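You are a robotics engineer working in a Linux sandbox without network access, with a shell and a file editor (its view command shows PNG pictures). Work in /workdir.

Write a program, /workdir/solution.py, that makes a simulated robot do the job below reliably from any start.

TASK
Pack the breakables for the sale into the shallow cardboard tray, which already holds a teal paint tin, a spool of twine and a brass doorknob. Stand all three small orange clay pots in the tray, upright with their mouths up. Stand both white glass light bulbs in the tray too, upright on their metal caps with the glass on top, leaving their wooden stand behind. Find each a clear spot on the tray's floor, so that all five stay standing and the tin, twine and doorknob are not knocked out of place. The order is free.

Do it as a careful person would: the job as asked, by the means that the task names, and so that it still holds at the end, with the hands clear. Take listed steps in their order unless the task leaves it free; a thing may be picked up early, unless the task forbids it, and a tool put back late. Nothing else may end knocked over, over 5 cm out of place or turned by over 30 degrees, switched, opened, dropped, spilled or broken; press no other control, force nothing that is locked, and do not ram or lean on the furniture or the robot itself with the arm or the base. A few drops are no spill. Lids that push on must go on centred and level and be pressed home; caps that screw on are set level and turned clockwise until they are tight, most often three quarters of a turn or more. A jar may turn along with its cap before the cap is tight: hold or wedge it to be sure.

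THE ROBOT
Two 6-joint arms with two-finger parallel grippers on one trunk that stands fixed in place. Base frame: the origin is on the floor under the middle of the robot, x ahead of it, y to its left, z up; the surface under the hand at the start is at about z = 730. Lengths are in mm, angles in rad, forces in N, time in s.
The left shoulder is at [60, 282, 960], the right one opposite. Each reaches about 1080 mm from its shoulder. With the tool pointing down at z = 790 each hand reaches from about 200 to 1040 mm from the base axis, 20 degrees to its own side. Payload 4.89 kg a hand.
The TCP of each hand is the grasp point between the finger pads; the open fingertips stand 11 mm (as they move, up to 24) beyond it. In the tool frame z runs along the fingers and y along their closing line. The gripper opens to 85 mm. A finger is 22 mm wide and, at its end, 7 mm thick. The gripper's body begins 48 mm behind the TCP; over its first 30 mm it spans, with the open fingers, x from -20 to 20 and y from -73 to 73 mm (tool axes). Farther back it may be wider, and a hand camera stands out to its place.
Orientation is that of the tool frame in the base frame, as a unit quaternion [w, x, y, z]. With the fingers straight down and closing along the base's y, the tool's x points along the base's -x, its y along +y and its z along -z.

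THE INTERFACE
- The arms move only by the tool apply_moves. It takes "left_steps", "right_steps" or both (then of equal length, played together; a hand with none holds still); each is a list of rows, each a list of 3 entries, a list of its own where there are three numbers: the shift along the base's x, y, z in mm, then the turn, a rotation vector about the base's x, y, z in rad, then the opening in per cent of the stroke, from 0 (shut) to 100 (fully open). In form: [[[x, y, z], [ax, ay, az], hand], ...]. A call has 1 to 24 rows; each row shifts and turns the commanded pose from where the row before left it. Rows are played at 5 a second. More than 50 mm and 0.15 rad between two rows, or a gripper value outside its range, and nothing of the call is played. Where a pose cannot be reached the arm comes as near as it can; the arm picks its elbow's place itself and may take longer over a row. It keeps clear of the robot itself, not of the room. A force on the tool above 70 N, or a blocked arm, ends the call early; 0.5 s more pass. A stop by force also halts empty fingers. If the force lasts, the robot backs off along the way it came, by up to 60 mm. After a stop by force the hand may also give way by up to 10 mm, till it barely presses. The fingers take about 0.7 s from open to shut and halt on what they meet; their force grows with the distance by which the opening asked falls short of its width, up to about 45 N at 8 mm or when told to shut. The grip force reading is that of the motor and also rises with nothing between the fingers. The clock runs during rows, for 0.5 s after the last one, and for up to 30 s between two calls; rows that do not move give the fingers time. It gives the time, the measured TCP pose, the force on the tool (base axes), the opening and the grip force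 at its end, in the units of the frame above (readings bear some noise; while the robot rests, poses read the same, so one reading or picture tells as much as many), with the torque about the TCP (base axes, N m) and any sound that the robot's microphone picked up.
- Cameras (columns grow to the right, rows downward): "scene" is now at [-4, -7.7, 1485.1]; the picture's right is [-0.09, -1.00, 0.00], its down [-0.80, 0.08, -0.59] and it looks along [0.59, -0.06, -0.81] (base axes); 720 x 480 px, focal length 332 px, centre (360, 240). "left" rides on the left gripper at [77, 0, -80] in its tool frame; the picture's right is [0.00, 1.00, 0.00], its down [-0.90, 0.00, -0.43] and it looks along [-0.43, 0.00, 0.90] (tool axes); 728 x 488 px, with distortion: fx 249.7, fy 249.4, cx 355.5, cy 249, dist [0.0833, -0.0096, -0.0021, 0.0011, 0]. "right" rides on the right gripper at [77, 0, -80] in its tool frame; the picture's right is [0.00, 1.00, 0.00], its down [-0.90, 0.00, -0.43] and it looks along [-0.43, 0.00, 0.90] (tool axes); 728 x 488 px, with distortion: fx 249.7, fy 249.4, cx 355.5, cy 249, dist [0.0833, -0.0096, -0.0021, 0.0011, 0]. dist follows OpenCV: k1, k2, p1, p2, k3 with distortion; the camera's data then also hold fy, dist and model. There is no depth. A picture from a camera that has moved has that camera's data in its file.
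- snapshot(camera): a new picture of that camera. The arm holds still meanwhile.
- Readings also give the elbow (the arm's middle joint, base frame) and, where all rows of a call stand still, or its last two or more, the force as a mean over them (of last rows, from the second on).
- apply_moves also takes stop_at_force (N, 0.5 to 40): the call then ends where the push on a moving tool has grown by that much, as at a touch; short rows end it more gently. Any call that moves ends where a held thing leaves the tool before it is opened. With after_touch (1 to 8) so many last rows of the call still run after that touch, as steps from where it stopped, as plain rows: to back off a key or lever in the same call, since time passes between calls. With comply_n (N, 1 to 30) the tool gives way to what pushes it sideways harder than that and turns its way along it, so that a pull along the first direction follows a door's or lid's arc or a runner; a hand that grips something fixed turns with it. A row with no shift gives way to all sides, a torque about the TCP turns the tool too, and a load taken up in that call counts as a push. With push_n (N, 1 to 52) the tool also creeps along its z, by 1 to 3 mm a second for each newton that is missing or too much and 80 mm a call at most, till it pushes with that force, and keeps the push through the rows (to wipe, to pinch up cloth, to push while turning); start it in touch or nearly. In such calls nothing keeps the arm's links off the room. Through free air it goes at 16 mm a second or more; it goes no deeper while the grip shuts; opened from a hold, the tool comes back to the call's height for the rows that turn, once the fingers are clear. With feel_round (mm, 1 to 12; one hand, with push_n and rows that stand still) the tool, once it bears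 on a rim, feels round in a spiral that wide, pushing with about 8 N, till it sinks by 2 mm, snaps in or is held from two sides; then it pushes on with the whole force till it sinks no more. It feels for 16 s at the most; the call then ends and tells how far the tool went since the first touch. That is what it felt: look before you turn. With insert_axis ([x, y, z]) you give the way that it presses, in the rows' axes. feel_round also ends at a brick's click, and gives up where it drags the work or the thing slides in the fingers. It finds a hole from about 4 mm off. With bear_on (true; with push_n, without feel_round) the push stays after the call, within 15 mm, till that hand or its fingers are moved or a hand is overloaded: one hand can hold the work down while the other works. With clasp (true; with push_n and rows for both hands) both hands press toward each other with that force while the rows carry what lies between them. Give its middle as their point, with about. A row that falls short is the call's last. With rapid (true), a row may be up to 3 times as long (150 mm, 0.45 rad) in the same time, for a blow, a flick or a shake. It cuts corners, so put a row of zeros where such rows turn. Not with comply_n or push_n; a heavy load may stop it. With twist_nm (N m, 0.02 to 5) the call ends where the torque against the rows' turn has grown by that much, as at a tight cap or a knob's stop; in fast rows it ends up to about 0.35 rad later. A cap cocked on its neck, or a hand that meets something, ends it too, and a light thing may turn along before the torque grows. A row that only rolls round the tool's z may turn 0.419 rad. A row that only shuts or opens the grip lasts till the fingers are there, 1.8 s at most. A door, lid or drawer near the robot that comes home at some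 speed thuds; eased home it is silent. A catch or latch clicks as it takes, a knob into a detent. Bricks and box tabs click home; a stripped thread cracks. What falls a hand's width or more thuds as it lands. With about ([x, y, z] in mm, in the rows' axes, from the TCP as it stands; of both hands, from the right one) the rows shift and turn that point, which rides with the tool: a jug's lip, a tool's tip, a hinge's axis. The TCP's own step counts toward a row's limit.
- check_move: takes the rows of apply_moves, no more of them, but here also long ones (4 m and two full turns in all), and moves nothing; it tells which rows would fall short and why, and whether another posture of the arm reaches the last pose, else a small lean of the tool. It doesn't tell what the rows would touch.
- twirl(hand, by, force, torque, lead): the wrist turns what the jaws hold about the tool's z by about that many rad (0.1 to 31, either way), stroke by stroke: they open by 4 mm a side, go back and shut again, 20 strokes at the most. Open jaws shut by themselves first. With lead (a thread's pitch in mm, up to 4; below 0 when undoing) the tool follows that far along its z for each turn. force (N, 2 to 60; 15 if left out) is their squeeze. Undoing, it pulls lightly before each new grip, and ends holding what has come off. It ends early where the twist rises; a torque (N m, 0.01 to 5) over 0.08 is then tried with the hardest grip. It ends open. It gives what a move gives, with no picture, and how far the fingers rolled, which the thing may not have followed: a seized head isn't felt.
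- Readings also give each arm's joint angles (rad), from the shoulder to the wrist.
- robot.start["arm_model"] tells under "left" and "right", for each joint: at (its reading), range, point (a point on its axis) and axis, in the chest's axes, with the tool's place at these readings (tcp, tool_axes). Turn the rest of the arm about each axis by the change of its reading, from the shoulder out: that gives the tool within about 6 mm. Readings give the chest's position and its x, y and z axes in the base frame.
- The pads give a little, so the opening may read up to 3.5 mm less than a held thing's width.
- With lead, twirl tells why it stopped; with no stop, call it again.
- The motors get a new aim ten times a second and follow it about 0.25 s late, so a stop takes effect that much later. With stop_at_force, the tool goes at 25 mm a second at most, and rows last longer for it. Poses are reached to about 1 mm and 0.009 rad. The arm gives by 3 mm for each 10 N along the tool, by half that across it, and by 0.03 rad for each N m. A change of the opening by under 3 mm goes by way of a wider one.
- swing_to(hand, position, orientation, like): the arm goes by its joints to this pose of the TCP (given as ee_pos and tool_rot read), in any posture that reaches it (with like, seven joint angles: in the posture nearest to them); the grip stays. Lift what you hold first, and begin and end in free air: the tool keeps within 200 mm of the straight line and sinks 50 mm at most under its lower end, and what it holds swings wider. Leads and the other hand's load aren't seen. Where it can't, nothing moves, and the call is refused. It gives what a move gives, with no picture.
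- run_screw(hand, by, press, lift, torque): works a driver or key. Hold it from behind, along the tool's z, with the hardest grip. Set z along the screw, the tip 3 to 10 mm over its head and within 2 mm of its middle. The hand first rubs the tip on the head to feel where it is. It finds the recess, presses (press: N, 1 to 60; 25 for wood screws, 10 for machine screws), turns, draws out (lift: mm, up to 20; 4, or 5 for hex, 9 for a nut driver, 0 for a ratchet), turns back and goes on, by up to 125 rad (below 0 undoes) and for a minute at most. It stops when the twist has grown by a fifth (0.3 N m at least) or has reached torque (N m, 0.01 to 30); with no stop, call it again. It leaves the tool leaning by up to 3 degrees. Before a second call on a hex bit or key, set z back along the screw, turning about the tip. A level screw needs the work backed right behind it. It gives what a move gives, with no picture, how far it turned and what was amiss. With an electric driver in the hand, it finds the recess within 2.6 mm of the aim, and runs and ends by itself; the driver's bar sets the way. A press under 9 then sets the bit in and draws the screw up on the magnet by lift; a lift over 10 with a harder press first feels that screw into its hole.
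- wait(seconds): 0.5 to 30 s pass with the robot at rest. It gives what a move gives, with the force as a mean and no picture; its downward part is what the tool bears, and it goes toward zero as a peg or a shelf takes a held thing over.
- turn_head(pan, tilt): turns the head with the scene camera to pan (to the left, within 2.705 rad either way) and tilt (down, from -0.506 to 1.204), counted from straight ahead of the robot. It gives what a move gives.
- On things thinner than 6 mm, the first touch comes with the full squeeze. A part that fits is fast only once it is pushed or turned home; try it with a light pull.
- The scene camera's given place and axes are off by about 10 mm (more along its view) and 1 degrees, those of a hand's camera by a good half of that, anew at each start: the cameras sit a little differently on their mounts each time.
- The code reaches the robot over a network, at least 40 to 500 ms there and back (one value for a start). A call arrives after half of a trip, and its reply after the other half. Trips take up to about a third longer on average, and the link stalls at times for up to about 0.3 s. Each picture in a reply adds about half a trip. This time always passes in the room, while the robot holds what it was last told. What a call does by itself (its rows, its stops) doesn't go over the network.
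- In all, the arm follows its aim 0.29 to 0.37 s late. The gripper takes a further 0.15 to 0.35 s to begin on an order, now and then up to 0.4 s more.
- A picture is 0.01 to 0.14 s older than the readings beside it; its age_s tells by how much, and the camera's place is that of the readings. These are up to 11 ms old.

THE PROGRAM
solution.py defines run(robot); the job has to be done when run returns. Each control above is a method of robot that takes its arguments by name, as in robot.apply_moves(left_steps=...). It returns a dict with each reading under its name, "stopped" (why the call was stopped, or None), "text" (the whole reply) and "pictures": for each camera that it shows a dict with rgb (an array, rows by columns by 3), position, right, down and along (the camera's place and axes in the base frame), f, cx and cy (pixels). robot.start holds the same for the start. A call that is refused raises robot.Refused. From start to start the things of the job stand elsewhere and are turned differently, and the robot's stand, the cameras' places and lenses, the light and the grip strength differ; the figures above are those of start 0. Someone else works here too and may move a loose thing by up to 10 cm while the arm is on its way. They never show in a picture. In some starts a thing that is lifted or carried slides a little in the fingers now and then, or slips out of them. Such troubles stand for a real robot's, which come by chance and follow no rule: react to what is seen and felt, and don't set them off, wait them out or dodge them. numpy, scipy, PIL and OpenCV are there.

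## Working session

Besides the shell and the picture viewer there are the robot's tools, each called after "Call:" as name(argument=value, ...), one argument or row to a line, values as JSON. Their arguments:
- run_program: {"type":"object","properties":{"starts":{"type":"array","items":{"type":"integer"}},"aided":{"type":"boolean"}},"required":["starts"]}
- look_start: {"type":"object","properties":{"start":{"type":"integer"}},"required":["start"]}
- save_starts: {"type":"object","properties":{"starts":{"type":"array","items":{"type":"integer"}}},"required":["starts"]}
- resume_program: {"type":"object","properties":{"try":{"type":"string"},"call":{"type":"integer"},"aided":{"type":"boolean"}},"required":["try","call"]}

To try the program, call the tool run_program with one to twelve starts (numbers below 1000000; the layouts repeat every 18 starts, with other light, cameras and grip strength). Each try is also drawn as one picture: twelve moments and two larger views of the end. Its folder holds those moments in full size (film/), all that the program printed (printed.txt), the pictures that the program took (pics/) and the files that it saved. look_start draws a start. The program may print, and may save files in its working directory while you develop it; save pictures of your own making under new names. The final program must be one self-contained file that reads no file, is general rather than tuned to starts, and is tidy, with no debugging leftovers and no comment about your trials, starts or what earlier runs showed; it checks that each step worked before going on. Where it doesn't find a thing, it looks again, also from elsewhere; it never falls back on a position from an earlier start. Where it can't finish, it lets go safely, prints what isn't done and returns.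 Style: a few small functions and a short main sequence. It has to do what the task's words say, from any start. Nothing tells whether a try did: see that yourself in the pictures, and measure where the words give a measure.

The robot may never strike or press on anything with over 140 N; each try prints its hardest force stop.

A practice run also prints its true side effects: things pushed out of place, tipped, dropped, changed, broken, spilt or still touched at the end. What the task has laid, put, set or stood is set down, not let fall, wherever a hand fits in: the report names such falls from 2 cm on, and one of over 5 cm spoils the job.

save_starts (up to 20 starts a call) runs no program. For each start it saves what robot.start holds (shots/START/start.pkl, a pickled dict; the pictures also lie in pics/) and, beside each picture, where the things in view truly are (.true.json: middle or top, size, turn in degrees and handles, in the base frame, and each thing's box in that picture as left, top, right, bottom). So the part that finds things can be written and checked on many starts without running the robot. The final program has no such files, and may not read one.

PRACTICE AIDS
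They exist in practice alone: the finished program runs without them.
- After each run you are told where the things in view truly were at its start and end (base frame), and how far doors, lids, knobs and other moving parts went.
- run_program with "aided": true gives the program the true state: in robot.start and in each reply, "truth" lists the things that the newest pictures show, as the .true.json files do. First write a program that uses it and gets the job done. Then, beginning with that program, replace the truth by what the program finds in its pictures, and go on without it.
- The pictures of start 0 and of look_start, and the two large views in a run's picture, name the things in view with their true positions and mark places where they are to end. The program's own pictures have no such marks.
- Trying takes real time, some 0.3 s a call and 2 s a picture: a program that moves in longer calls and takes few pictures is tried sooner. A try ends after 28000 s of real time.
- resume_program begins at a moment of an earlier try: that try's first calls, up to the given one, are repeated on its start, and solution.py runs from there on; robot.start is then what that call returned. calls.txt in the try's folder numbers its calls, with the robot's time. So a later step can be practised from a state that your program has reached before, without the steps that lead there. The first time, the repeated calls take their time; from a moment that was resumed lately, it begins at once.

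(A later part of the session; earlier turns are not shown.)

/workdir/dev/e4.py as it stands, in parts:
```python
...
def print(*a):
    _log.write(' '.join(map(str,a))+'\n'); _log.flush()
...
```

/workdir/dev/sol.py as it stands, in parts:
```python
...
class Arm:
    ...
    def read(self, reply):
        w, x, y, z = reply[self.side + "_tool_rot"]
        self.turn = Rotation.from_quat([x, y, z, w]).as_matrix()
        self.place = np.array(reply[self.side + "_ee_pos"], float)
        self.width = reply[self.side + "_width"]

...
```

```bash
cd /workdir && wc -l dev/sol.py && sed -n 1,380p dev/sol.py
```

```text
754 dev/sol.py
"""Stand three clay pots and two light bulbs on clear spots of the cardboard tray.

Lengths are in mm and places in the robot's base frame; angles are in degrees.
"""
import functools
import itertools
from collections import namedtuple
from dataclasses import dataclass, replace

import cv2
import numpy as np
from scipy import ndimage, optimize
from scipy.spatial.transform import Rotation

UP = np.array([0.0, 0.0, 1.0])
TABLE = 730.0
FLOOR, RIM = TABLE + 4, TABLE + 55  # of the tray
TRAY = np.array([115.0, 175.0])  # half of its inside
CRUISE = TABLE + 210  # an empty hand clears everything at this height
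WANTED = {"pot": 3, "bulb": 2}
ATTEMPTS = 16  # at taking a thing to the tray, in all
RESIDENTS = ("tin", "knob", "twine")  # what the tray already holds
PROFILES = {  # (height, radius) along each thing's axis; of a bulb only the glass
    "pot": [(0, 26), (56, 37), (56, 42), (71, 42)],
    "bulb": [(27, 12), (42, 15), (78, 30.5), (101, 21), (109, 1)],
    "tin": [(0, 43), (90, 43), (90, 45), (99, 45)],
    "twine": [(0, 35), (60, 35)],
    "knob": [(0, 25), (6, 25), (10, 10), (28, 10), (42, 25), (54, 22), (60, 5)],
}
MIDDLE = {"pot": 45, "bulb": 78, "tin": 80, "twine": 50, "knob": 45}
LEVELS = {"pot": [TABLE], "bulb": [TABLE, TABLE + 8]}  # outside the tray: the table, the bulbs' stand
RESTING = {"pot": (82, 26), "bulb": (77, 13)}  # on its side: the tilt of its axis, the height of its foot
SURE = {"pot": 0.55, "bulb": 0.7}  # share of an outline that must be seen to believe in the thing
SURVEY = [  # of the left hand, mirrored for the right: place, heading, lean
    ((520, 280, 950), -55, -10),
    ((500, 440, 950), 45, 5),
    ((520, 440, 1030), 0, -10),
]
SWEEP = [np.array([x, y, RIM]) for y in (0, 350, -350, 650, -650) for x in (900, 650, 400)]


class Stuck(Exception):
    """The job cannot go on."""


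# ---------------------------------------------------------------- geometry

def unit(vector):
    return vector / np.linalg.norm(vector, axis=-1, keepdims=True)


def about(axis, degrees):
    return Rotation.from_euler(axis, degrees, degrees=True).as_matrix()


def pointing(heading=0, lean=0):
    """Tool axes with the fingers down, leaning towards the heading."""
    return about("z", heading) @ about("y", -lean) @ np.diag([-1.0, 1.0, -1.0])


def angle_between(turn, other):
    return np.degrees(Rotation.from_matrix(turn @ other.T).magnitude())


def frame_along(axis):
    """The level frame, tipped the shortest way to have its z along axis."""
    return Rotation.align_vectors([axis], [UP])[0].as_matrix()


def grid(centre, half, z, step):
    x, y = (c + step * np.arange(-(h // step), h // step + 1) for c, h in zip(centre, np.broadcast_to(half, 2)))
    return np.stack(np.broadcast_arrays(x[:, None], y[None, :], float(z)), -1)


def hand_parts(width):
    """Points that fill the pads, knuckles, palm, body and camera, in the tool frame."""
    inner, tip = width / 2, 24 - 13 * (width / 85) ** 2
    boxes = [
        ((-11, 11), (inner, inner + 10), (tip - 38, tip)),
        ((-11, 11), (-inner - 10, -inner), (tip - 38, tip)),
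        ((-16, 16), (-inner - 30, inner + 30), (-50, tip - 46)),
        ((-20, 20), (-73, 73), (-78, -48)),
        ((-53, 37), (-45, 45), (-200, -82)),
        ((60, 100), (-16, 16), (-120, -80)),
    ]
    fill = lambda low, high: np.linspace(low, high, min(int((high - low) / 8) + 2, 12))
    return [np.array(list(itertools.product(*(fill(*side) for side in box)))) for box in boxes]


@dataclass(eq=False)
class Thing:
    kind: str
    foot: np.ndarray
    axis: np.ndarray
    score: float = 0.0

    @property
    def middle(self):
        return self.foot + MIDDLE[self.kind] * self.axis

    @property
    def upright(self):
        return self.axis[2] > 0.98

    @property
    def radius(self):
        return max(radius for _, radius in PROFILES[self.kind])

    def rings(self):
        height, radius = np.array(PROFILES[self.kind], float).T[:, :, None, None]
        angle = np.linspace(0, 2 * np.pi, 32, endpoint=False)
        circle = np.column_stack([np.cos(angle), np.sin(angle)]) @ frame_along(self.axis).T[:2]
        return self.foot + height * self.axis + radius * circle

    def distance(self, points):
        """About how far the points lie outside the thing."""
        height, radius = np.array(PROFILES[self.kind], float).T
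        along = (points - self.foot) @ self.axis
        out = np.linalg.norm(points - self.foot - along[..., None] * self.axis, axis=-1)
        return np.maximum(out - np.interp(along, height, radius), np.maximum(-along, along - height[-1]))

    def outline(self, eye):
        """Points round the silhouette as it is seen from eye, and their outward normals."""
        rays = self.rings() - eye
        sight = rays.mean((0, 1))
        plane = frame_along(unit(sight)).T[:2]
        flat = rays @ plane.T * (sight @ sight / (rays @ sight))[..., None]
        mask = np.zeros((400, 400), np.uint8)
        for pair in zip(flat, flat[1:]):
            cv2.fillConvexPoly(mask, cv2.convexHull(np.int32(np.vstack(pair) * 16 + 1600.5)), 1, shift=3)
        border = max(cv2.findContours(mask, cv2.RETR_EXTERNAL, cv2.CHAIN_APPROX_NONE)[0], key=len)[:, 0]
        border = ndimage.gaussian_filter1d((border - 200) / 2, 3, axis=0, mode="wrap")
        normals = unit(np.roll(border, -2, 0) - np.roll(border, 2, 0))[:, ::-1] * [-1, 1]
        some = np.linspace(0, len(border), 64, endpoint=False).astype(int)
        return eye + sight + border[some] @ plane, normals[some] @ plane


@dataclass
class Tray:
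    centre: np.ndarray
    yaw: float
    score: float

    def local(self, points):
        return ((points - self.centre) @ about("z", self.yaw))[..., :2]

    def outside(self, points):
        """How far the points lie outside the inner faces of the walls."""
        return (np.abs(self.local(points)) - TRAY).max(-1)

    def distance(self, points):
        return np.maximum(np.abs(self.outside(points) - 2) - 3, points[..., 2] - RIM)


# ------------------------------------------------------------------ seeing

def ramp(value, zero, one):
    return np.clip((value - zero) / (one - zero), 0, 1)


def band_pass(image, fine, coarse):
    return cv2.GaussianBlur(image, (0, 0), fine) - cv2.GaussianBlur(image, (0, 0), coarse)


def colour_maps(rgb):
    """How much each pixel looks like each thing, with the light's colour taken out."""
    red, green, blue = np.log(cv2.GaussianBlur(rgb.astype(np.float32), (0, 0), 0.7) + 6).transpose(2, 0, 1)
    bright = green > np.percentile(green, 70)
    a, b, light = (c - np.median(c[bright]) for c in (red - green, green - blue, green))
    return {
        "pot": ramp(a - b / 2, 0.12, 0.29) * ramp(a - b / 2, 0.9, 0.6) * ramp(b, -0.05, 0.08),
        "bulb": 4 * ramp(light - np.maximum(2 * a + 3 * b, -3 * (a + b + 0.4)), -1.3, 0.8),
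        "tin": ramp(-a - b, -0.1, 0.25),
        "twine": ramp(b - 1.2 * a, 0.04, 0.18) * ramp(b - a, 0.7, 0.45),
        "knob": ramp(b - a, 0.35, 0.7),
        "rim": light - a - b,
        "light": light,
    }


class View:
    """A picture as colour maps, with its camera corrected by mount (a shift and a turn)."""

    def __init__(self, picture, mount=np.zeros(6), hidden=()):
        self.picture = picture
        self.seat(mount)
        self.maps = colour_maps(np.asarray(picture["rgb"]))
        for part, image in itertools.product(hidden, self.maps.values()):
            cv2.fillConvexPoly(image, cv2.convexHull(self.pixels(part).astype(np.int32)), np.nan)

    def seat(self, mount):
        axes = np.column_stack([self.picture[key] for key in ("right", "down", "along")])
        self.eye = self.picture["position"] + axes @ mount[:3]
        self.axes = axes @ Rotation.from_rotvec(mount[3:]).as_matrix()

    def pixels(self, points):
        lens = self.picture
        local = (points - self.eye) @ self.axes
        x, y = (np.clip(local[..., k] / np.maximum(local[..., 2], 1e-3), -2, 2) for k in (0, 1))
        k1, k2, p1, p2, k3 = lens.get("dist", np.zeros(5))
        r2 = np.minimum(x * x + y * y, 4)
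        gain = 1 + r2 * (k1 + r2 * (k2 + r2 * k3))
        u = lens["f"] * (x * gain + 2 * p1 * x * y + p2 * (r2 + 2 * x * x)) + lens["cx"]
        v = lens.get("fy", lens["f"]) * (y * gain + 2 * p2 * x * y + p1 * (r2 + 2 * y * y)) + lens["cy"]
        return np.stack([u, v], -1).astype(np.float32)

    def sample(self, name, points):
        """A map's values at the points; NaN where they are not in view."""
        return cv2.remap(self.maps[name], self.pixels(points), None, cv2.INTER_LINEAR, borderValue=np.nan)


def seen_mean(values):
    return np.nansum(values, 0) / np.maximum(np.isfinite(values).sum(0), 1)


def best(fits):
    return max(fits, key=lambda fit: fit.score)


def table_matches(first, second):
    """Pairs of places where the two views put the same patch of the table."""
    plane = grid((first.eye + second.eye)[:2] / 2, 400, TABLE, 1)
    images = [np.nan_to_num(view.sample("light", plane)) for view in (first, second)]
    one, other = (np.clip(band_pass(image, 1.5, 10), -0.25, 0.25) for image in images)
    peak = lambda m: (m[0] - m[2]) / (2 * (m[0] - 2 * m[1] + m[2]) - 1e-9)
    pairs = []
    for r, c in itertools.product(range(50, 750, 25), repeat=2):
        patch = one[r - 20:r + 21, c - 20:c + 21]
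        if patch.std() > 0.015:
            match = cv2.matchTemplate(other[r - 48:r + 49, c - 48:c + 49], patch, cv2.TM_CCOEFF_NORMED)
            i, j = np.unravel_index(match.argmax(), match.shape)
            if match[i, j] > 0.75 and 0 < i < 56 and 0 < j < 56:
                shift = [i - 28 + peak(match[i - 1:i + 2, j]), j - 28 + peak(match[i, j - 1:j + 2]), 0]
                pairs.append([plane[r, c], plane[r, c] + shift])
    return np.reshape(pairs, (-1, 2, 3))


def calibrate(views):
    """Find the mount that makes one camera's views agree on the table's grain, and apply it."""
    sights = []
    for pair in itertools.combinations(views, 2):
        places = table_matches(*pair)
        sights.append([(view, (places[:, k] - view.eye) @ view.axes) for k, view in enumerate(pair)])

    def on_table(view, rays):
        rays = rays @ view.axes.T
        return (view.eye + rays * (TABLE - view.eye[2]) / rays[:, 2:])[:, :2].ravel()

    def misfit(mount):
        for view in views:
            view.seat(mount)
        return np.concatenate([on_table(*a) - on_table(*b) for a, b in sights] + [mount / scale / 20])

    mount, scale = np.zeros(6), np.repeat([1, 0.002], 3)
    for tolerance in (4, 1.5, 0.5):
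        mount = optimize.least_squares(misfit, mount, loss="cauchy", f_scale=tolerance, x_scale=scale).x
    misfit(mount)
    return mount


def find_tray(views, centre, span, step, yaws):
    """The rectangle within span of centre that best follows the inner edge of a light rim."""
    found = []
    for yaw in yaws:
        plane = grid((0, 0), TRAY + span + 9, RIM, step) @ about("z", yaw).T + [*centre[:2], 0]
        maps, score = np.array([view.sample("rim", plane) for view in views]), 0
        for axis, sign in itertools.product((0, 1), (1, -1)):
            at = lambda image, mm: np.roll(image, -sign * round(mm / step), axis - 2)
            edge = seen_mean(np.tanh(3 * (at(maps, 3) - at(maps, -3))))
            score += at(ndimage.uniform_filter1d(edge, int(2 * TRAY[1 - axis] / step) | 1, 1 - axis), TRAY[axis]) / 4
        score[np.linalg.norm(plane[..., :2] - centre[:2], axis=-1) > span] = -1
        found.append(Tray(plane.reshape(-1, 3)[score.argmax()], yaw, score.max()))
    return best(found)


def agreement(views, thing, shifts=np.zeros((1, 3)), blur=1.8):
    """For each shift of the thing, the share of its outline that runs along a border of its colour."""
    total = seen = 0
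    for view in views:
        points, normals = thing.outline(view.eye)
        reach = normals * max(blur, np.linalg.norm(thing.middle - view.eye) / 170)
        inner, outer = (view.sample(thing.kind, points + side + shifts[:, None]) for side in (-reach, reach))
        total = total + np.nansum(np.tanh(2 * (inner - outer)), 1) / len(points)
        seen = seen + np.isfinite(inner - outer).mean(1)
    return total / np.maximum(seen, 0.75 * min(len(views), 2))


def slide(views, thing, stages=((33, 3), (4, 1), (1, 0.25))):
    """The thing, shifted on its level to where it agrees best with the views."""
    for span, step in stages:
        shifts = grid((0, 0), span, 0, step).reshape(-1, 3)
        scores = agreement(views, thing, shifts)
        thing = replace(thing, foot=thing.foot + shifts[scores.argmax()], score=scores.max())
    return thing


def standing(views, kind, point, levels):
    """The best fit near point of a thing that stands upright on one of the levels."""
    return best(slide(views, Thing(kind, np.array([*point[:2], z]), UP)) for z in levels)


def polish(views, thing):
    """The thing, shifted and tipped freely to where it agrees best with the views."""
    def moved(change):
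        axis = unit(frame_along(thing.axis) @ [*change[3:] / 50, 1])
        return Thing(thing.kind, thing.middle + change[:3] - MIDDLE[thing.kind] * axis, axis)

    change = np.zeros(5)
    for blur in (5, 1.8):
        simplex = change + 1.5 * blur * np.eye(6, 5)
        result = optimize.minimize(lambda c: -agreement(views, moved(c), blur=blur)[0], change, method="Nelder-Mead",
                                   options={"initial_simplex": simplex, "xatol": 0.3, "fatol": 0.002})
        change = result.x
    return replace(moved(change), score=-result.fun)


def lying(views, guess, level):
    """The best fit near the guess of a thing that rests on its side on a level."""
    tilt, height = RESTING[guess.kind]
    fits = []
    for heading in np.degrees(np.arctan2(guess.axis[1], guess.axis[0])) + np.arange(-12, 13, 2):
        axis = about("z", heading) @ about("y", tilt) @ UP
        foot = guess.middle - MIDDLE[guess.kind] * axis
        fits.append(slide(views, Thing(guess.kind, np.array([*foot[:2], level + height]), axis), ((9, 1.5), (1, 0.5))))
    return best(fits)


def tumbled(views, kind, point, level):
    """The best fit near point of a thing that has fallen: on its side, unless it clearly leans or stands."""
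    shifts = np.vstack([grid((0, 0), 20, z, 5).reshape(-1, 3) for z in range(0, 61, 12)])
    tries = []
    for tilt, count in ((0, 1), (28, 8), (55, 14), (80, 18), (180, 1)):
        for heading in np.arange(count) * 360 / count:
            axis = about("z", heading) @ about("y", tilt) @ UP
            thing = Thing(kind, point - MIDDLE[kind] * axis, axis)
            thing.foot += (level - min(thing.rings()[..., 2].min(), thing.foot[2])) * UP
            scores = agreement(views, thing, shifts, blur=5)
            tries.append(replace(thing, foot=thing.foot + shifts[scores.argmax()], score=scores.max()))
    tries.sort(key=lambda thing: -thing.score)
    free = best(polish(views, thing) for thing in tries[:3])
    resting = lying(views, free, level)
    return resting if resting.score > free.score - 0.1 else free


def blobs(views, kind, centre, half, z, count):
    """The places at height z that stand out most in the thing's colour."""
    plane = grid(centre[:2], half, z, 4)
    mean = seen_mean(np.array([view.sample(kind, plane) for view in views])).astype(np.float32)
    blob = band_pass(mean, 4.5, 10)
    peaks = (blob == ndimage.maximum_filter(blob, 9)) & (blob > 0.03)
    return plane[peaks][np.argsort(-blob[peaks])[:count]]


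def find_resident(views, tray, kind):
    points = [tray.centre, *blobs(views, kind, tray.centre, TRAY, FLOOR + MIDDLE[kind], 4)]
    return best(standing(views, kind, point, [FLOOR]) for point in points)


# ------------------------------------------------------------------ moving

class Arm:
    def __init__(self, robot, side):
        self.robot, self.side = robot, side
        self.sign = 1 if side == "left" else -1
        self.base = np.array([60, 380 * self.sign])
        self.mount, self.opening, self.stopped = np.zeros(6), 85.0, None
        self.read(robot.start)

    def read(self, reply):
        w, x, y, z = reply[self.side + "_tool_rot"]
        self.turn = Rotation.from_quat([x, y, z, w]).as_matrix()
        self.place = np.array(reply[self.side + "_ee_pos"], float)
        self.width = reply[self.side + "_width"]

    def bearing(self, point):
        """The heading and the distance of a point, as seen from the arm's base."""
        x, y = point[:2] - self.base
        return np.degrees(np.arctan2(y, x)), np.hypot(x, y)

    def row(self, start, end, parts=1):
```

```bash
cd /workdir && sed -n 380,800p dev/sol.py
```

```text
    def row(self, start, end, parts=1):
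        spin = Rotation.from_matrix(end[1] @ start[1].T).as_rotvec()
        return [((end[0] - start[0]) / parts).tolist(), (spin / parts).tolist(), self.opening / 0.85]

    def play(self, rows, **options):
        for first in range(0, len(rows), 24):
            reply = self.robot.apply_moves(**{self.side + "_steps": rows[first:first + 24]}, **options)
            self.read(reply)
            self.stopped = reply["stopped"]
            if self.stopped:
                break

    def move(self, place, turn=None, step=45, **options):
        """Go straight to a pose; False if the hand was stopped or fell short."""
        start, end = (self.place, self.turn), (np.asarray(place, float), self.turn if turn is None else turn)
        shift, spin, _ = self.row(start, end)
        parts = int(max(np.linalg.norm(shift) / step, np.linalg.norm(spin) / 0.14)) + 1
        self.play([self.row(start, end, parts)] * parts, **options)
        return not self.stopped and np.linalg.norm(self.place - end[0]) < 8 and angle_between(self.turn, end[1]) < 4

    def grip(self, opening):
        """Set the opening, and give the fingers time to get there."""
        self.opening = opening
        self.play([[[0, 0, 0], [0, 0, 0], opening / 0.85]] * 2)

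    def reaches(self, poses):
        poses = [(self.place, self.turn), *poses]
        rows = [self.row(*pair) for pair in zip(poses, poses[1:])]
        try:
            return "every row is in reach" in self.robot.check_move(**{self.side + "_steps": rows})["text"]
        except self.robot.Refused:
            return False

    def rise(self, z=CRUISE):
        return self.place[2] > z - 5 or self.move([*self.place[:2], z])

    def travel(self, place, turn):
        """Take the empty hand to a pose above everything, or as near to it as the arm can."""
        self.rise()
        self.move(place, turn)
        if self.stopped:
            raise Stuck(f"the {self.side} arm was stopped on its way")

    def park(self):
        self.travel([480, 480 * self.sign, 1020], pointing())

    def look(self):
        """A view from the hand, once it has come to rest, with the fingers masked out."""
        self.grip(self.opening)
        picture = self.robot.snapshot(camera=self.side)["pictures"][self.side]
        parts = [(part - part.mean(0)) * 1.25 + part.mean(0) for part in hand_parts(self.width)[:4]]
        return View(picture, self.mount, [self.place + part @ self.turn.T for part in parts])

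    def study(self, point):
        """Two views of a point from above, from either side of it."""
        heading, distance = self.bearing(point)
        slant = np.clip((distance - 660) / 5.5, 0, 45)
        heading, views = heading if slant else 0, []
        turn = pointing(heading, slant - 10)
        eye = point - 350 * pointing(heading, slant)[:, 2]
        self.opening = 85
        for side in (80 * self.sign, -80 * self.sign):
            self.travel(eye + turn @ [-77, side, 80], turn)
            views.append(self.look())
        return views


# ------------------------------------------------------------------ knowing

class Bench:
    """The two arms, and what is known of the tray and the things."""

    def __init__(self, robot):
        self.robot = robot
        self.arms = [Arm(robot, "left"), Arm(robot, "right")]
        self.busy, self.tray, self.things = None, None, []
        self.homes = {}  # where in the tray its residents first stood
        self.placed = []  # where in the tray something was set down
        self.touched = set()  # the kinds that may no longer stand upright
        self.failed = []  # poses of the hand that did not work

    def use(self, arm):
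        """Make room for an arm by parking the other."""
        if self.busy not in (None, arm):
            self.busy.park()
        self.busy = arm
        return arm

    def study(self, point):
        arm = self.busy if self.busy and abs(point[1]) < 150 else self.arms[int(point[1] < 0)]
        return self.use(arm).study(point)

    def in_tray(self, thing):
        return self.tray.outside(thing.middle) < 0

    def levels(self, kind, point):
        return [FLOOR] if self.tray.outside(point) < 0 else LEVELS[kind]

    def packed(self, thing):
        """Whether it stands upright in the tray where it was set down, rather than where it fell."""
        set_down = any(np.linalg.norm(self.tray.local(thing.foot) - spot) < 25 for spot in self.placed)
        return thing.kind in WANTED and thing.upright and self.in_tray(thing) and set_down

    def missing(self, kind):
        return WANTED[kind] - sum(thing.kind == kind for thing in self.things)

    def free(self, point):
        return all(thing.distance(point) > 10 for thing in self.things)

    def note(self, thing):
        """Believe in a good fit; of something that lies among the table's clutter, only in a very good one."""
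        sure = thing.score > SURE[thing.kind] + (0 if thing.upright or self.in_tray(thing) else 0.13)
        if sure and self.missing(thing.kind) and self.free(thing.middle):
            self.things.append(thing)

    def update(self, views, centre, half):
        """Replace what is known of the pots and bulbs in an area by what the views show."""
        for kind in WANTED:
            old = [t for t in self.things if t.kind == kind and (abs(t.middle - centre)[:2] < half).all()]
            self.things = [thing for thing in self.things if thing not in old]
            points = [t.middle for t in old] + list(blobs(views, kind, centre, half, TABLE + MIDDLE[kind], 12))
            fits = [standing(views, kind, point, self.levels(kind, point)) for point in points]
            for thing in sorted(fits, key=lambda fit: -fit.score):
                self.note(thing)
            for point in points[:len(old) + 5]:
                if kind in self.touched and self.missing(kind) and self.free(point):
                    self.note(tumbled(views, kind, point, self.levels(kind, point)[0]))

    def inspect(self):
        """Look into the tray from where it was last seen, or else from elsewhere, and note all that is in it."""
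        for point in [self.tray.centre, *SWEEP]:
            views = self.study(point)
            rough = find_tray(views, point, 200, 3, range(-45, 46, 3))
            tray = find_tray(views, rough.centre, 6, 1, rough.yaw + np.arange(-2, 2.1, 0.5))
            residents = [find_resident(views, tray, kind) for kind in RESIDENTS]
            if tray.score > 0.45 and all(thing.score > 0.2 for thing in residents):
                break
        else:
            raise Stuck("the tray with its tin, knob and twine was not found")
        self.tray, self.things = tray, residents + [thing for thing in self.things if thing.kind in WANTED]
        self.homes = self.homes or {thing.kind: tray.local(thing.foot) for thing in residents}
        self.update(views, tray.centre, np.array([150, 220]))

    def search(self, points=SWEEP):
        """Look over the table, part by part, till every pot and bulb is accounted for."""
        for point in points:
            if any(map(self.missing, WANTED)):
                self.update(self.study(point), point, np.array([190, 230]))

    def survey(self):
        """Calibrate the hand cameras, and take a first look for the tray and the breakables."""
        views = []
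        for arm in self.arms:
            for (x, y, z), heading, lean in SURVEY:
                arm.travel([x, y * arm.sign, z], pointing(heading * arm.sign, lean))
                views.append(arm.look())
            arm.mount = calibrate(views[-len(SURVEY):])
        scene = View(self.robot.snapshot(camera="scene")["pictures"]["scene"])
        self.tray = find_tray([scene], np.array([550, 0]), 300, 3, range(-45, 46, 3))
        self.update(views, np.array([700, 0, TABLE]), np.array([450, 700]))


# ----------------------------------------------------------------- planning

# A grasp in the frame of the upright thing, with the openings to come with, to ask for, and to exceed when holding.
Grasp = namedtuple("Grasp", "point turn wide shut held cost")
GRASPS = {
    "pot": [Grasp((0, 0, 58), pointing(0, lean), 85, 62, 68, abs(lean) / 5 - 6) for lean in (30, -30, 48, -48)]
    + [Grasp((0, 34.5 * side, 65), about("x", -10 * side) @ pointing(), 26, 0, 2, 14) for side in (1, -1)],
    "bulb": [Grasp((0, 0, 73), pointing(0, lean), 73, 49, 53, cost)
             for lean, cost in ((32, 0), (42, 8), (-42, 12), (-62, 16))],
}


@dataclass(eq=False)
class Hold:
    """A pose of the hand in which it has a thing in a given grasp."""
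    thing: Thing
    grasp: Grasp
    place: np.ndarray
    turn: np.ndarray
    cost: float = 0.0

    @property
    def near(self):
        return self.place - (60 if self.thing.kind == "pot" else 75) * self.turn[:, 2]

    def route(self):
        """The poses on the way down to the thing and up with it, or the other way round."""
        above = lambda point: np.array([*point[:2], CRUISE])
        return [(point, self.turn) for point in (above(self.near), self.near, self.place, above(self.place))]


def lay_out(tray, things, count):
    """Spots for count more things that leave the widest gaps all round."""
    taken = np.array([tray.local(thing.middle) for thing in things])
    radii = np.array([thing.radius for thing in things])
    first, second = np.triu_indices(count, 1)

    def gaps(flat):
        spots = flat.reshape(-1, 2)
        return np.concatenate([
            (TRAY - 38 - spots).ravel(), (TRAY - 38 + spots).ravel(),
            (np.linalg.norm(spots[:, None] - taken, axis=-1) - radii - 42).ravel(),
            np.linalg.norm(spots[first] - spots[second], axis=-1) - 84])

    rule = {"type": "ineq", "fun": lambda v: gaps(v[1:]) - v[0]}
    starts = np.random.default_rng(0).uniform(-TRAY + 40, TRAY - 40, (30, count, 2))
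    tries = [optimize.minimize(lambda v: -v[0], np.r_[0, s.ravel()], constraints=rule).x[1:] for s in starts]
    widest = max(tries, key=lambda flat: gaps(flat).min())
    return [tray.centre + about("z", tray.yaw) @ [x, y, FLOOR - RIM] for x, y in widest.reshape(-1, 2)]


def clear_spots(bench, thing):
    """The spots left for the thing, nearest first. Bulbs get the far ones, where the hand leans over the pots."""
    settled = [t for t in bench.things if t.kind in RESIDENTS or bench.packed(t)]
    pots, bulbs = (count - sum(t.kind == kind for t in settled) for kind, count in WANTED.items())
    spots = sorted(lay_out(bench.tray, settled, pots + bulbs), key=lambda spot: spot[0])
    return sorted(spots[:pots] if thing.kind == "pot" else spots[pots:], key=lambda s: np.linalg.norm(s - thing.foot))


def holds(bench, arm, thing, grasp, itself):
    """The best ways round the thing's axis to have it in this grasp: with room for the hand, and easy on the arm."""
    hand = np.vstack(hand_parts(grasp.wide))
    others = [t for t in bench.things if t is not itself and np.linalg.norm(t.middle - thing.middle) < 250]
    heading, distance = arm.bearing(thing.foot)
    easiest = pointing(heading, 30 if distance > 480 else -30)
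    found = []
    for spin in range(0, 360, 10):
        frame = frame_along(thing.axis) @ about("z", spin)
        hold = Hold(thing, grasp, thing.foot + frame @ grasp.point, frame @ grasp.turn)
        points = np.vstack([hold.place + hand @ hold.turn.T, (hold.place + hold.near) / 2 + hand @ hold.turn.T])
        room = min(points[:, 2].min() - TABLE, *(t.distance(points).min() for t in [bench.tray, *others]))
        twist = angle_between(hold.turn, easiest)
        failures = sum(np.linalg.norm(f.place - hold.place) < 30 and angle_between(f.turn, hold.turn) < 35
                       for f in bench.failed)
        if room > 1 and twist < 120:
            found.append(replace(hold, cost=twist / 15 - min(room, 10) + 8 * failures))
    return sorted(found, key=lambda hold: hold.cost)[:10]


def plan(bench, thing):
    """An arm, and its holds for taking the thing and for standing it on a clear spot."""
    for spot in clear_spots(bench, thing):
        for arm in sorted(bench.arms, key=lambda arm: -arm.sign * (thing.foot[1] + spot[1] / 2)):
            pairs = [pair for grasp in GRASPS[thing.kind] for pair in itertools.product(
                holds(bench, arm, thing, grasp, thing), holds(bench, arm, Thing(thing.kind, spot, UP), grasp, thing))]
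            pairs.sort(key=lambda pair: pair[0].grasp.cost + pair[0].cost + pair[1].cost)
            in_reach = functools.cache(lambda hold: bench.use(arm).reaches(hold.route()))
            for take, put in itertools.islice((pair for pair in pairs if all(map(in_reach, pair))), 20):
                if arm.reaches(take.route() + put.route()[::-1]):
                    return arm, take, put
    raise Stuck(f"no way was found to take the {thing.kind} to a clear spot")


# ------------------------------------------------------------------ handling

def holding(arm, grasp):
    return arm.opening == grasp.shut and arm.width > grasp.held


def pick(arm, take):
    """Come close, check that the thing is still there, and close the fingers on it."""
    arm.opening = take.grasp.wide
    arm.travel(*take.route()[0])
    if not arm.move(take.near, take.turn, step=5, stop_at_force=8):
        return False
    seen = slide([arm.look()], take.thing, ((14, 2), (2, 0.5)))
    shift = seen.foot - take.thing.foot
    if seen.score < 0.4 or np.linalg.norm(shift) > 11:
        return False
    if np.linalg.norm(take.near + shift - arm.place) > 3:
        arm.move(take.near + shift, take.turn)
    if arm.move(take.place + shift, take.turn, step=5, stop_at_force=4):
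        arm.grip(take.grasp.shut)
    return holding(arm, take.grasp)


def carry(bench, arm, to):
    """Lift the held thing clear of all on its way, and bring it over its place."""
    way = np.linspace(arm.place, to.place, 30)[:, :2]
    gap = lambda thing: np.linalg.norm(way - thing.middle[:2], axis=1).min() - thing.radius - to.thing.radius
    passed = [thing for thing in bench.things if gap(thing) < 12]
    z = max([TABLE + 65] + [t.rings()[..., 2].max() for t in passed]) + 30 + to.grasp.point[2]
    return (arm.move(arm.place + 30 * UP, step=10) and arm.rise(z)
            and arm.move([*to.place[:2], z], to.turn) and holding(arm, to.grasp))


def lower(arm, place, turn):
    """Lower the held thing till it touches, slowly over the last stretch."""
    if arm.move(place + 10 * UP, turn, step=5, stop_at_force=3):
        arm.move(place - 20 * UP, turn, step=2, stop_at_force=2)


def set_down(arm, put):
    """Lower the held thing; True if it then stands on its spot.

    An early touch means that it has slid down in the fingers or has met something: a look tells which.
    """
    lower(arm, put.place, put.turn)
    early = arm.place[2] - put.place[2]
    if not holding(arm, put.grasp) or early > 35:
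        return False
    return early < 10 or slide([arm.look()], put.thing, ((8, 1),)).score > 0.3


def let_go(arm, grasp):
    arm.grip(grasp.wide)
    arm.move(arm.place - 55 * arm.turn[:, 2], step=15)
    arm.rise()


def stand_down(arm):
    """Set down whatever the hand may hold, and lift the hand clear."""
    if arm.width > arm.opening + 3:
        arm.move([*arm.place[:2], TABLE + 30], step=3, stop_at_force=2)
        arm.grip(min(arm.width + 14, 85))
    arm.rise()


def pack(bench, thing):
    """Take one thing to a clear spot; if that goes wrong, put it back or find it again."""
    arm, take, put = plan(bench, thing)
    bench.things.remove(thing)
    bench.touched.add(thing.kind)
    taken = pick(arm, take)
    done = taken and carry(bench, arm, put) and set_down(arm, put)
    if done:
        bench.placed.append(bench.tray.local(put.thing.foot))
    elif holding(arm, take.grasp):
        bench.failed.append(put)
        carry(bench, arm, take)
        lower(arm, np.array([*arm.place[:2], take.place[2]]), arm.turn)
    elif not taken:
        bench.failed.append(take)
    last_place = np.array([*(arm.place if taken else thing.middle)[:2], RIM])
    let_go(arm, take.grasp)
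    if not done:
        bench.search([last_place])


def next_thing(bench):
    """Whatever fell into the tray comes first, then the pots, then the bulbs, which tip most easily."""
    loose = [thing for thing in bench.things if thing.kind in WANTED and not bench.packed(thing)]
    order = lambda t: (not bench.in_tray(t), t.kind != "pot", t.foot[1] if t.kind == "pot" else -t.foot[1])
    return min(loose, key=order, default=None)


def report(bench):
    for kind, count in WANTED.items():
        packed = sum(thing.kind == kind and bench.packed(thing) for thing in bench.things)
        print("Done:" if packed == count else "Not done:", f"{packed} of {count} {kind}s seen standing in the tray.")
    for thing in bench.things:
        if thing.kind in RESIDENTS and np.linalg.norm(bench.tray.local(thing.foot) - bench.homes[thing.kind]) > 30:
            print(f"The {thing.kind} is out of place.")


def run(robot):
    bench = Bench(robot)
    try:
        bench.survey()
        bench.inspect()
        for _ in range(ATTEMPTS):
            bench.search()
            thing = next_thing(bench)
            if thing is None:
                break
            pack(bench, thing)
            bench.inspect()
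        bench.busy.park()
    except (Stuck, robot.Refused) as reason:
        print("Stopped:", reason)
        for arm in bench.arms:
            stand_down(arm)
    report(bench)
```

```bash
cd /workdir && cp dev/sol.py solution.py && python -c "import ast;ast.parse(open('solution.py').read());print('ok')" && grep -n "truth\|open(\|LOG" solution.py; ls
```

```text
ok
dev
m0.png
m1.png
m2.png
pics
runs
shots
solution.py
start0
v.png
v2.png
```

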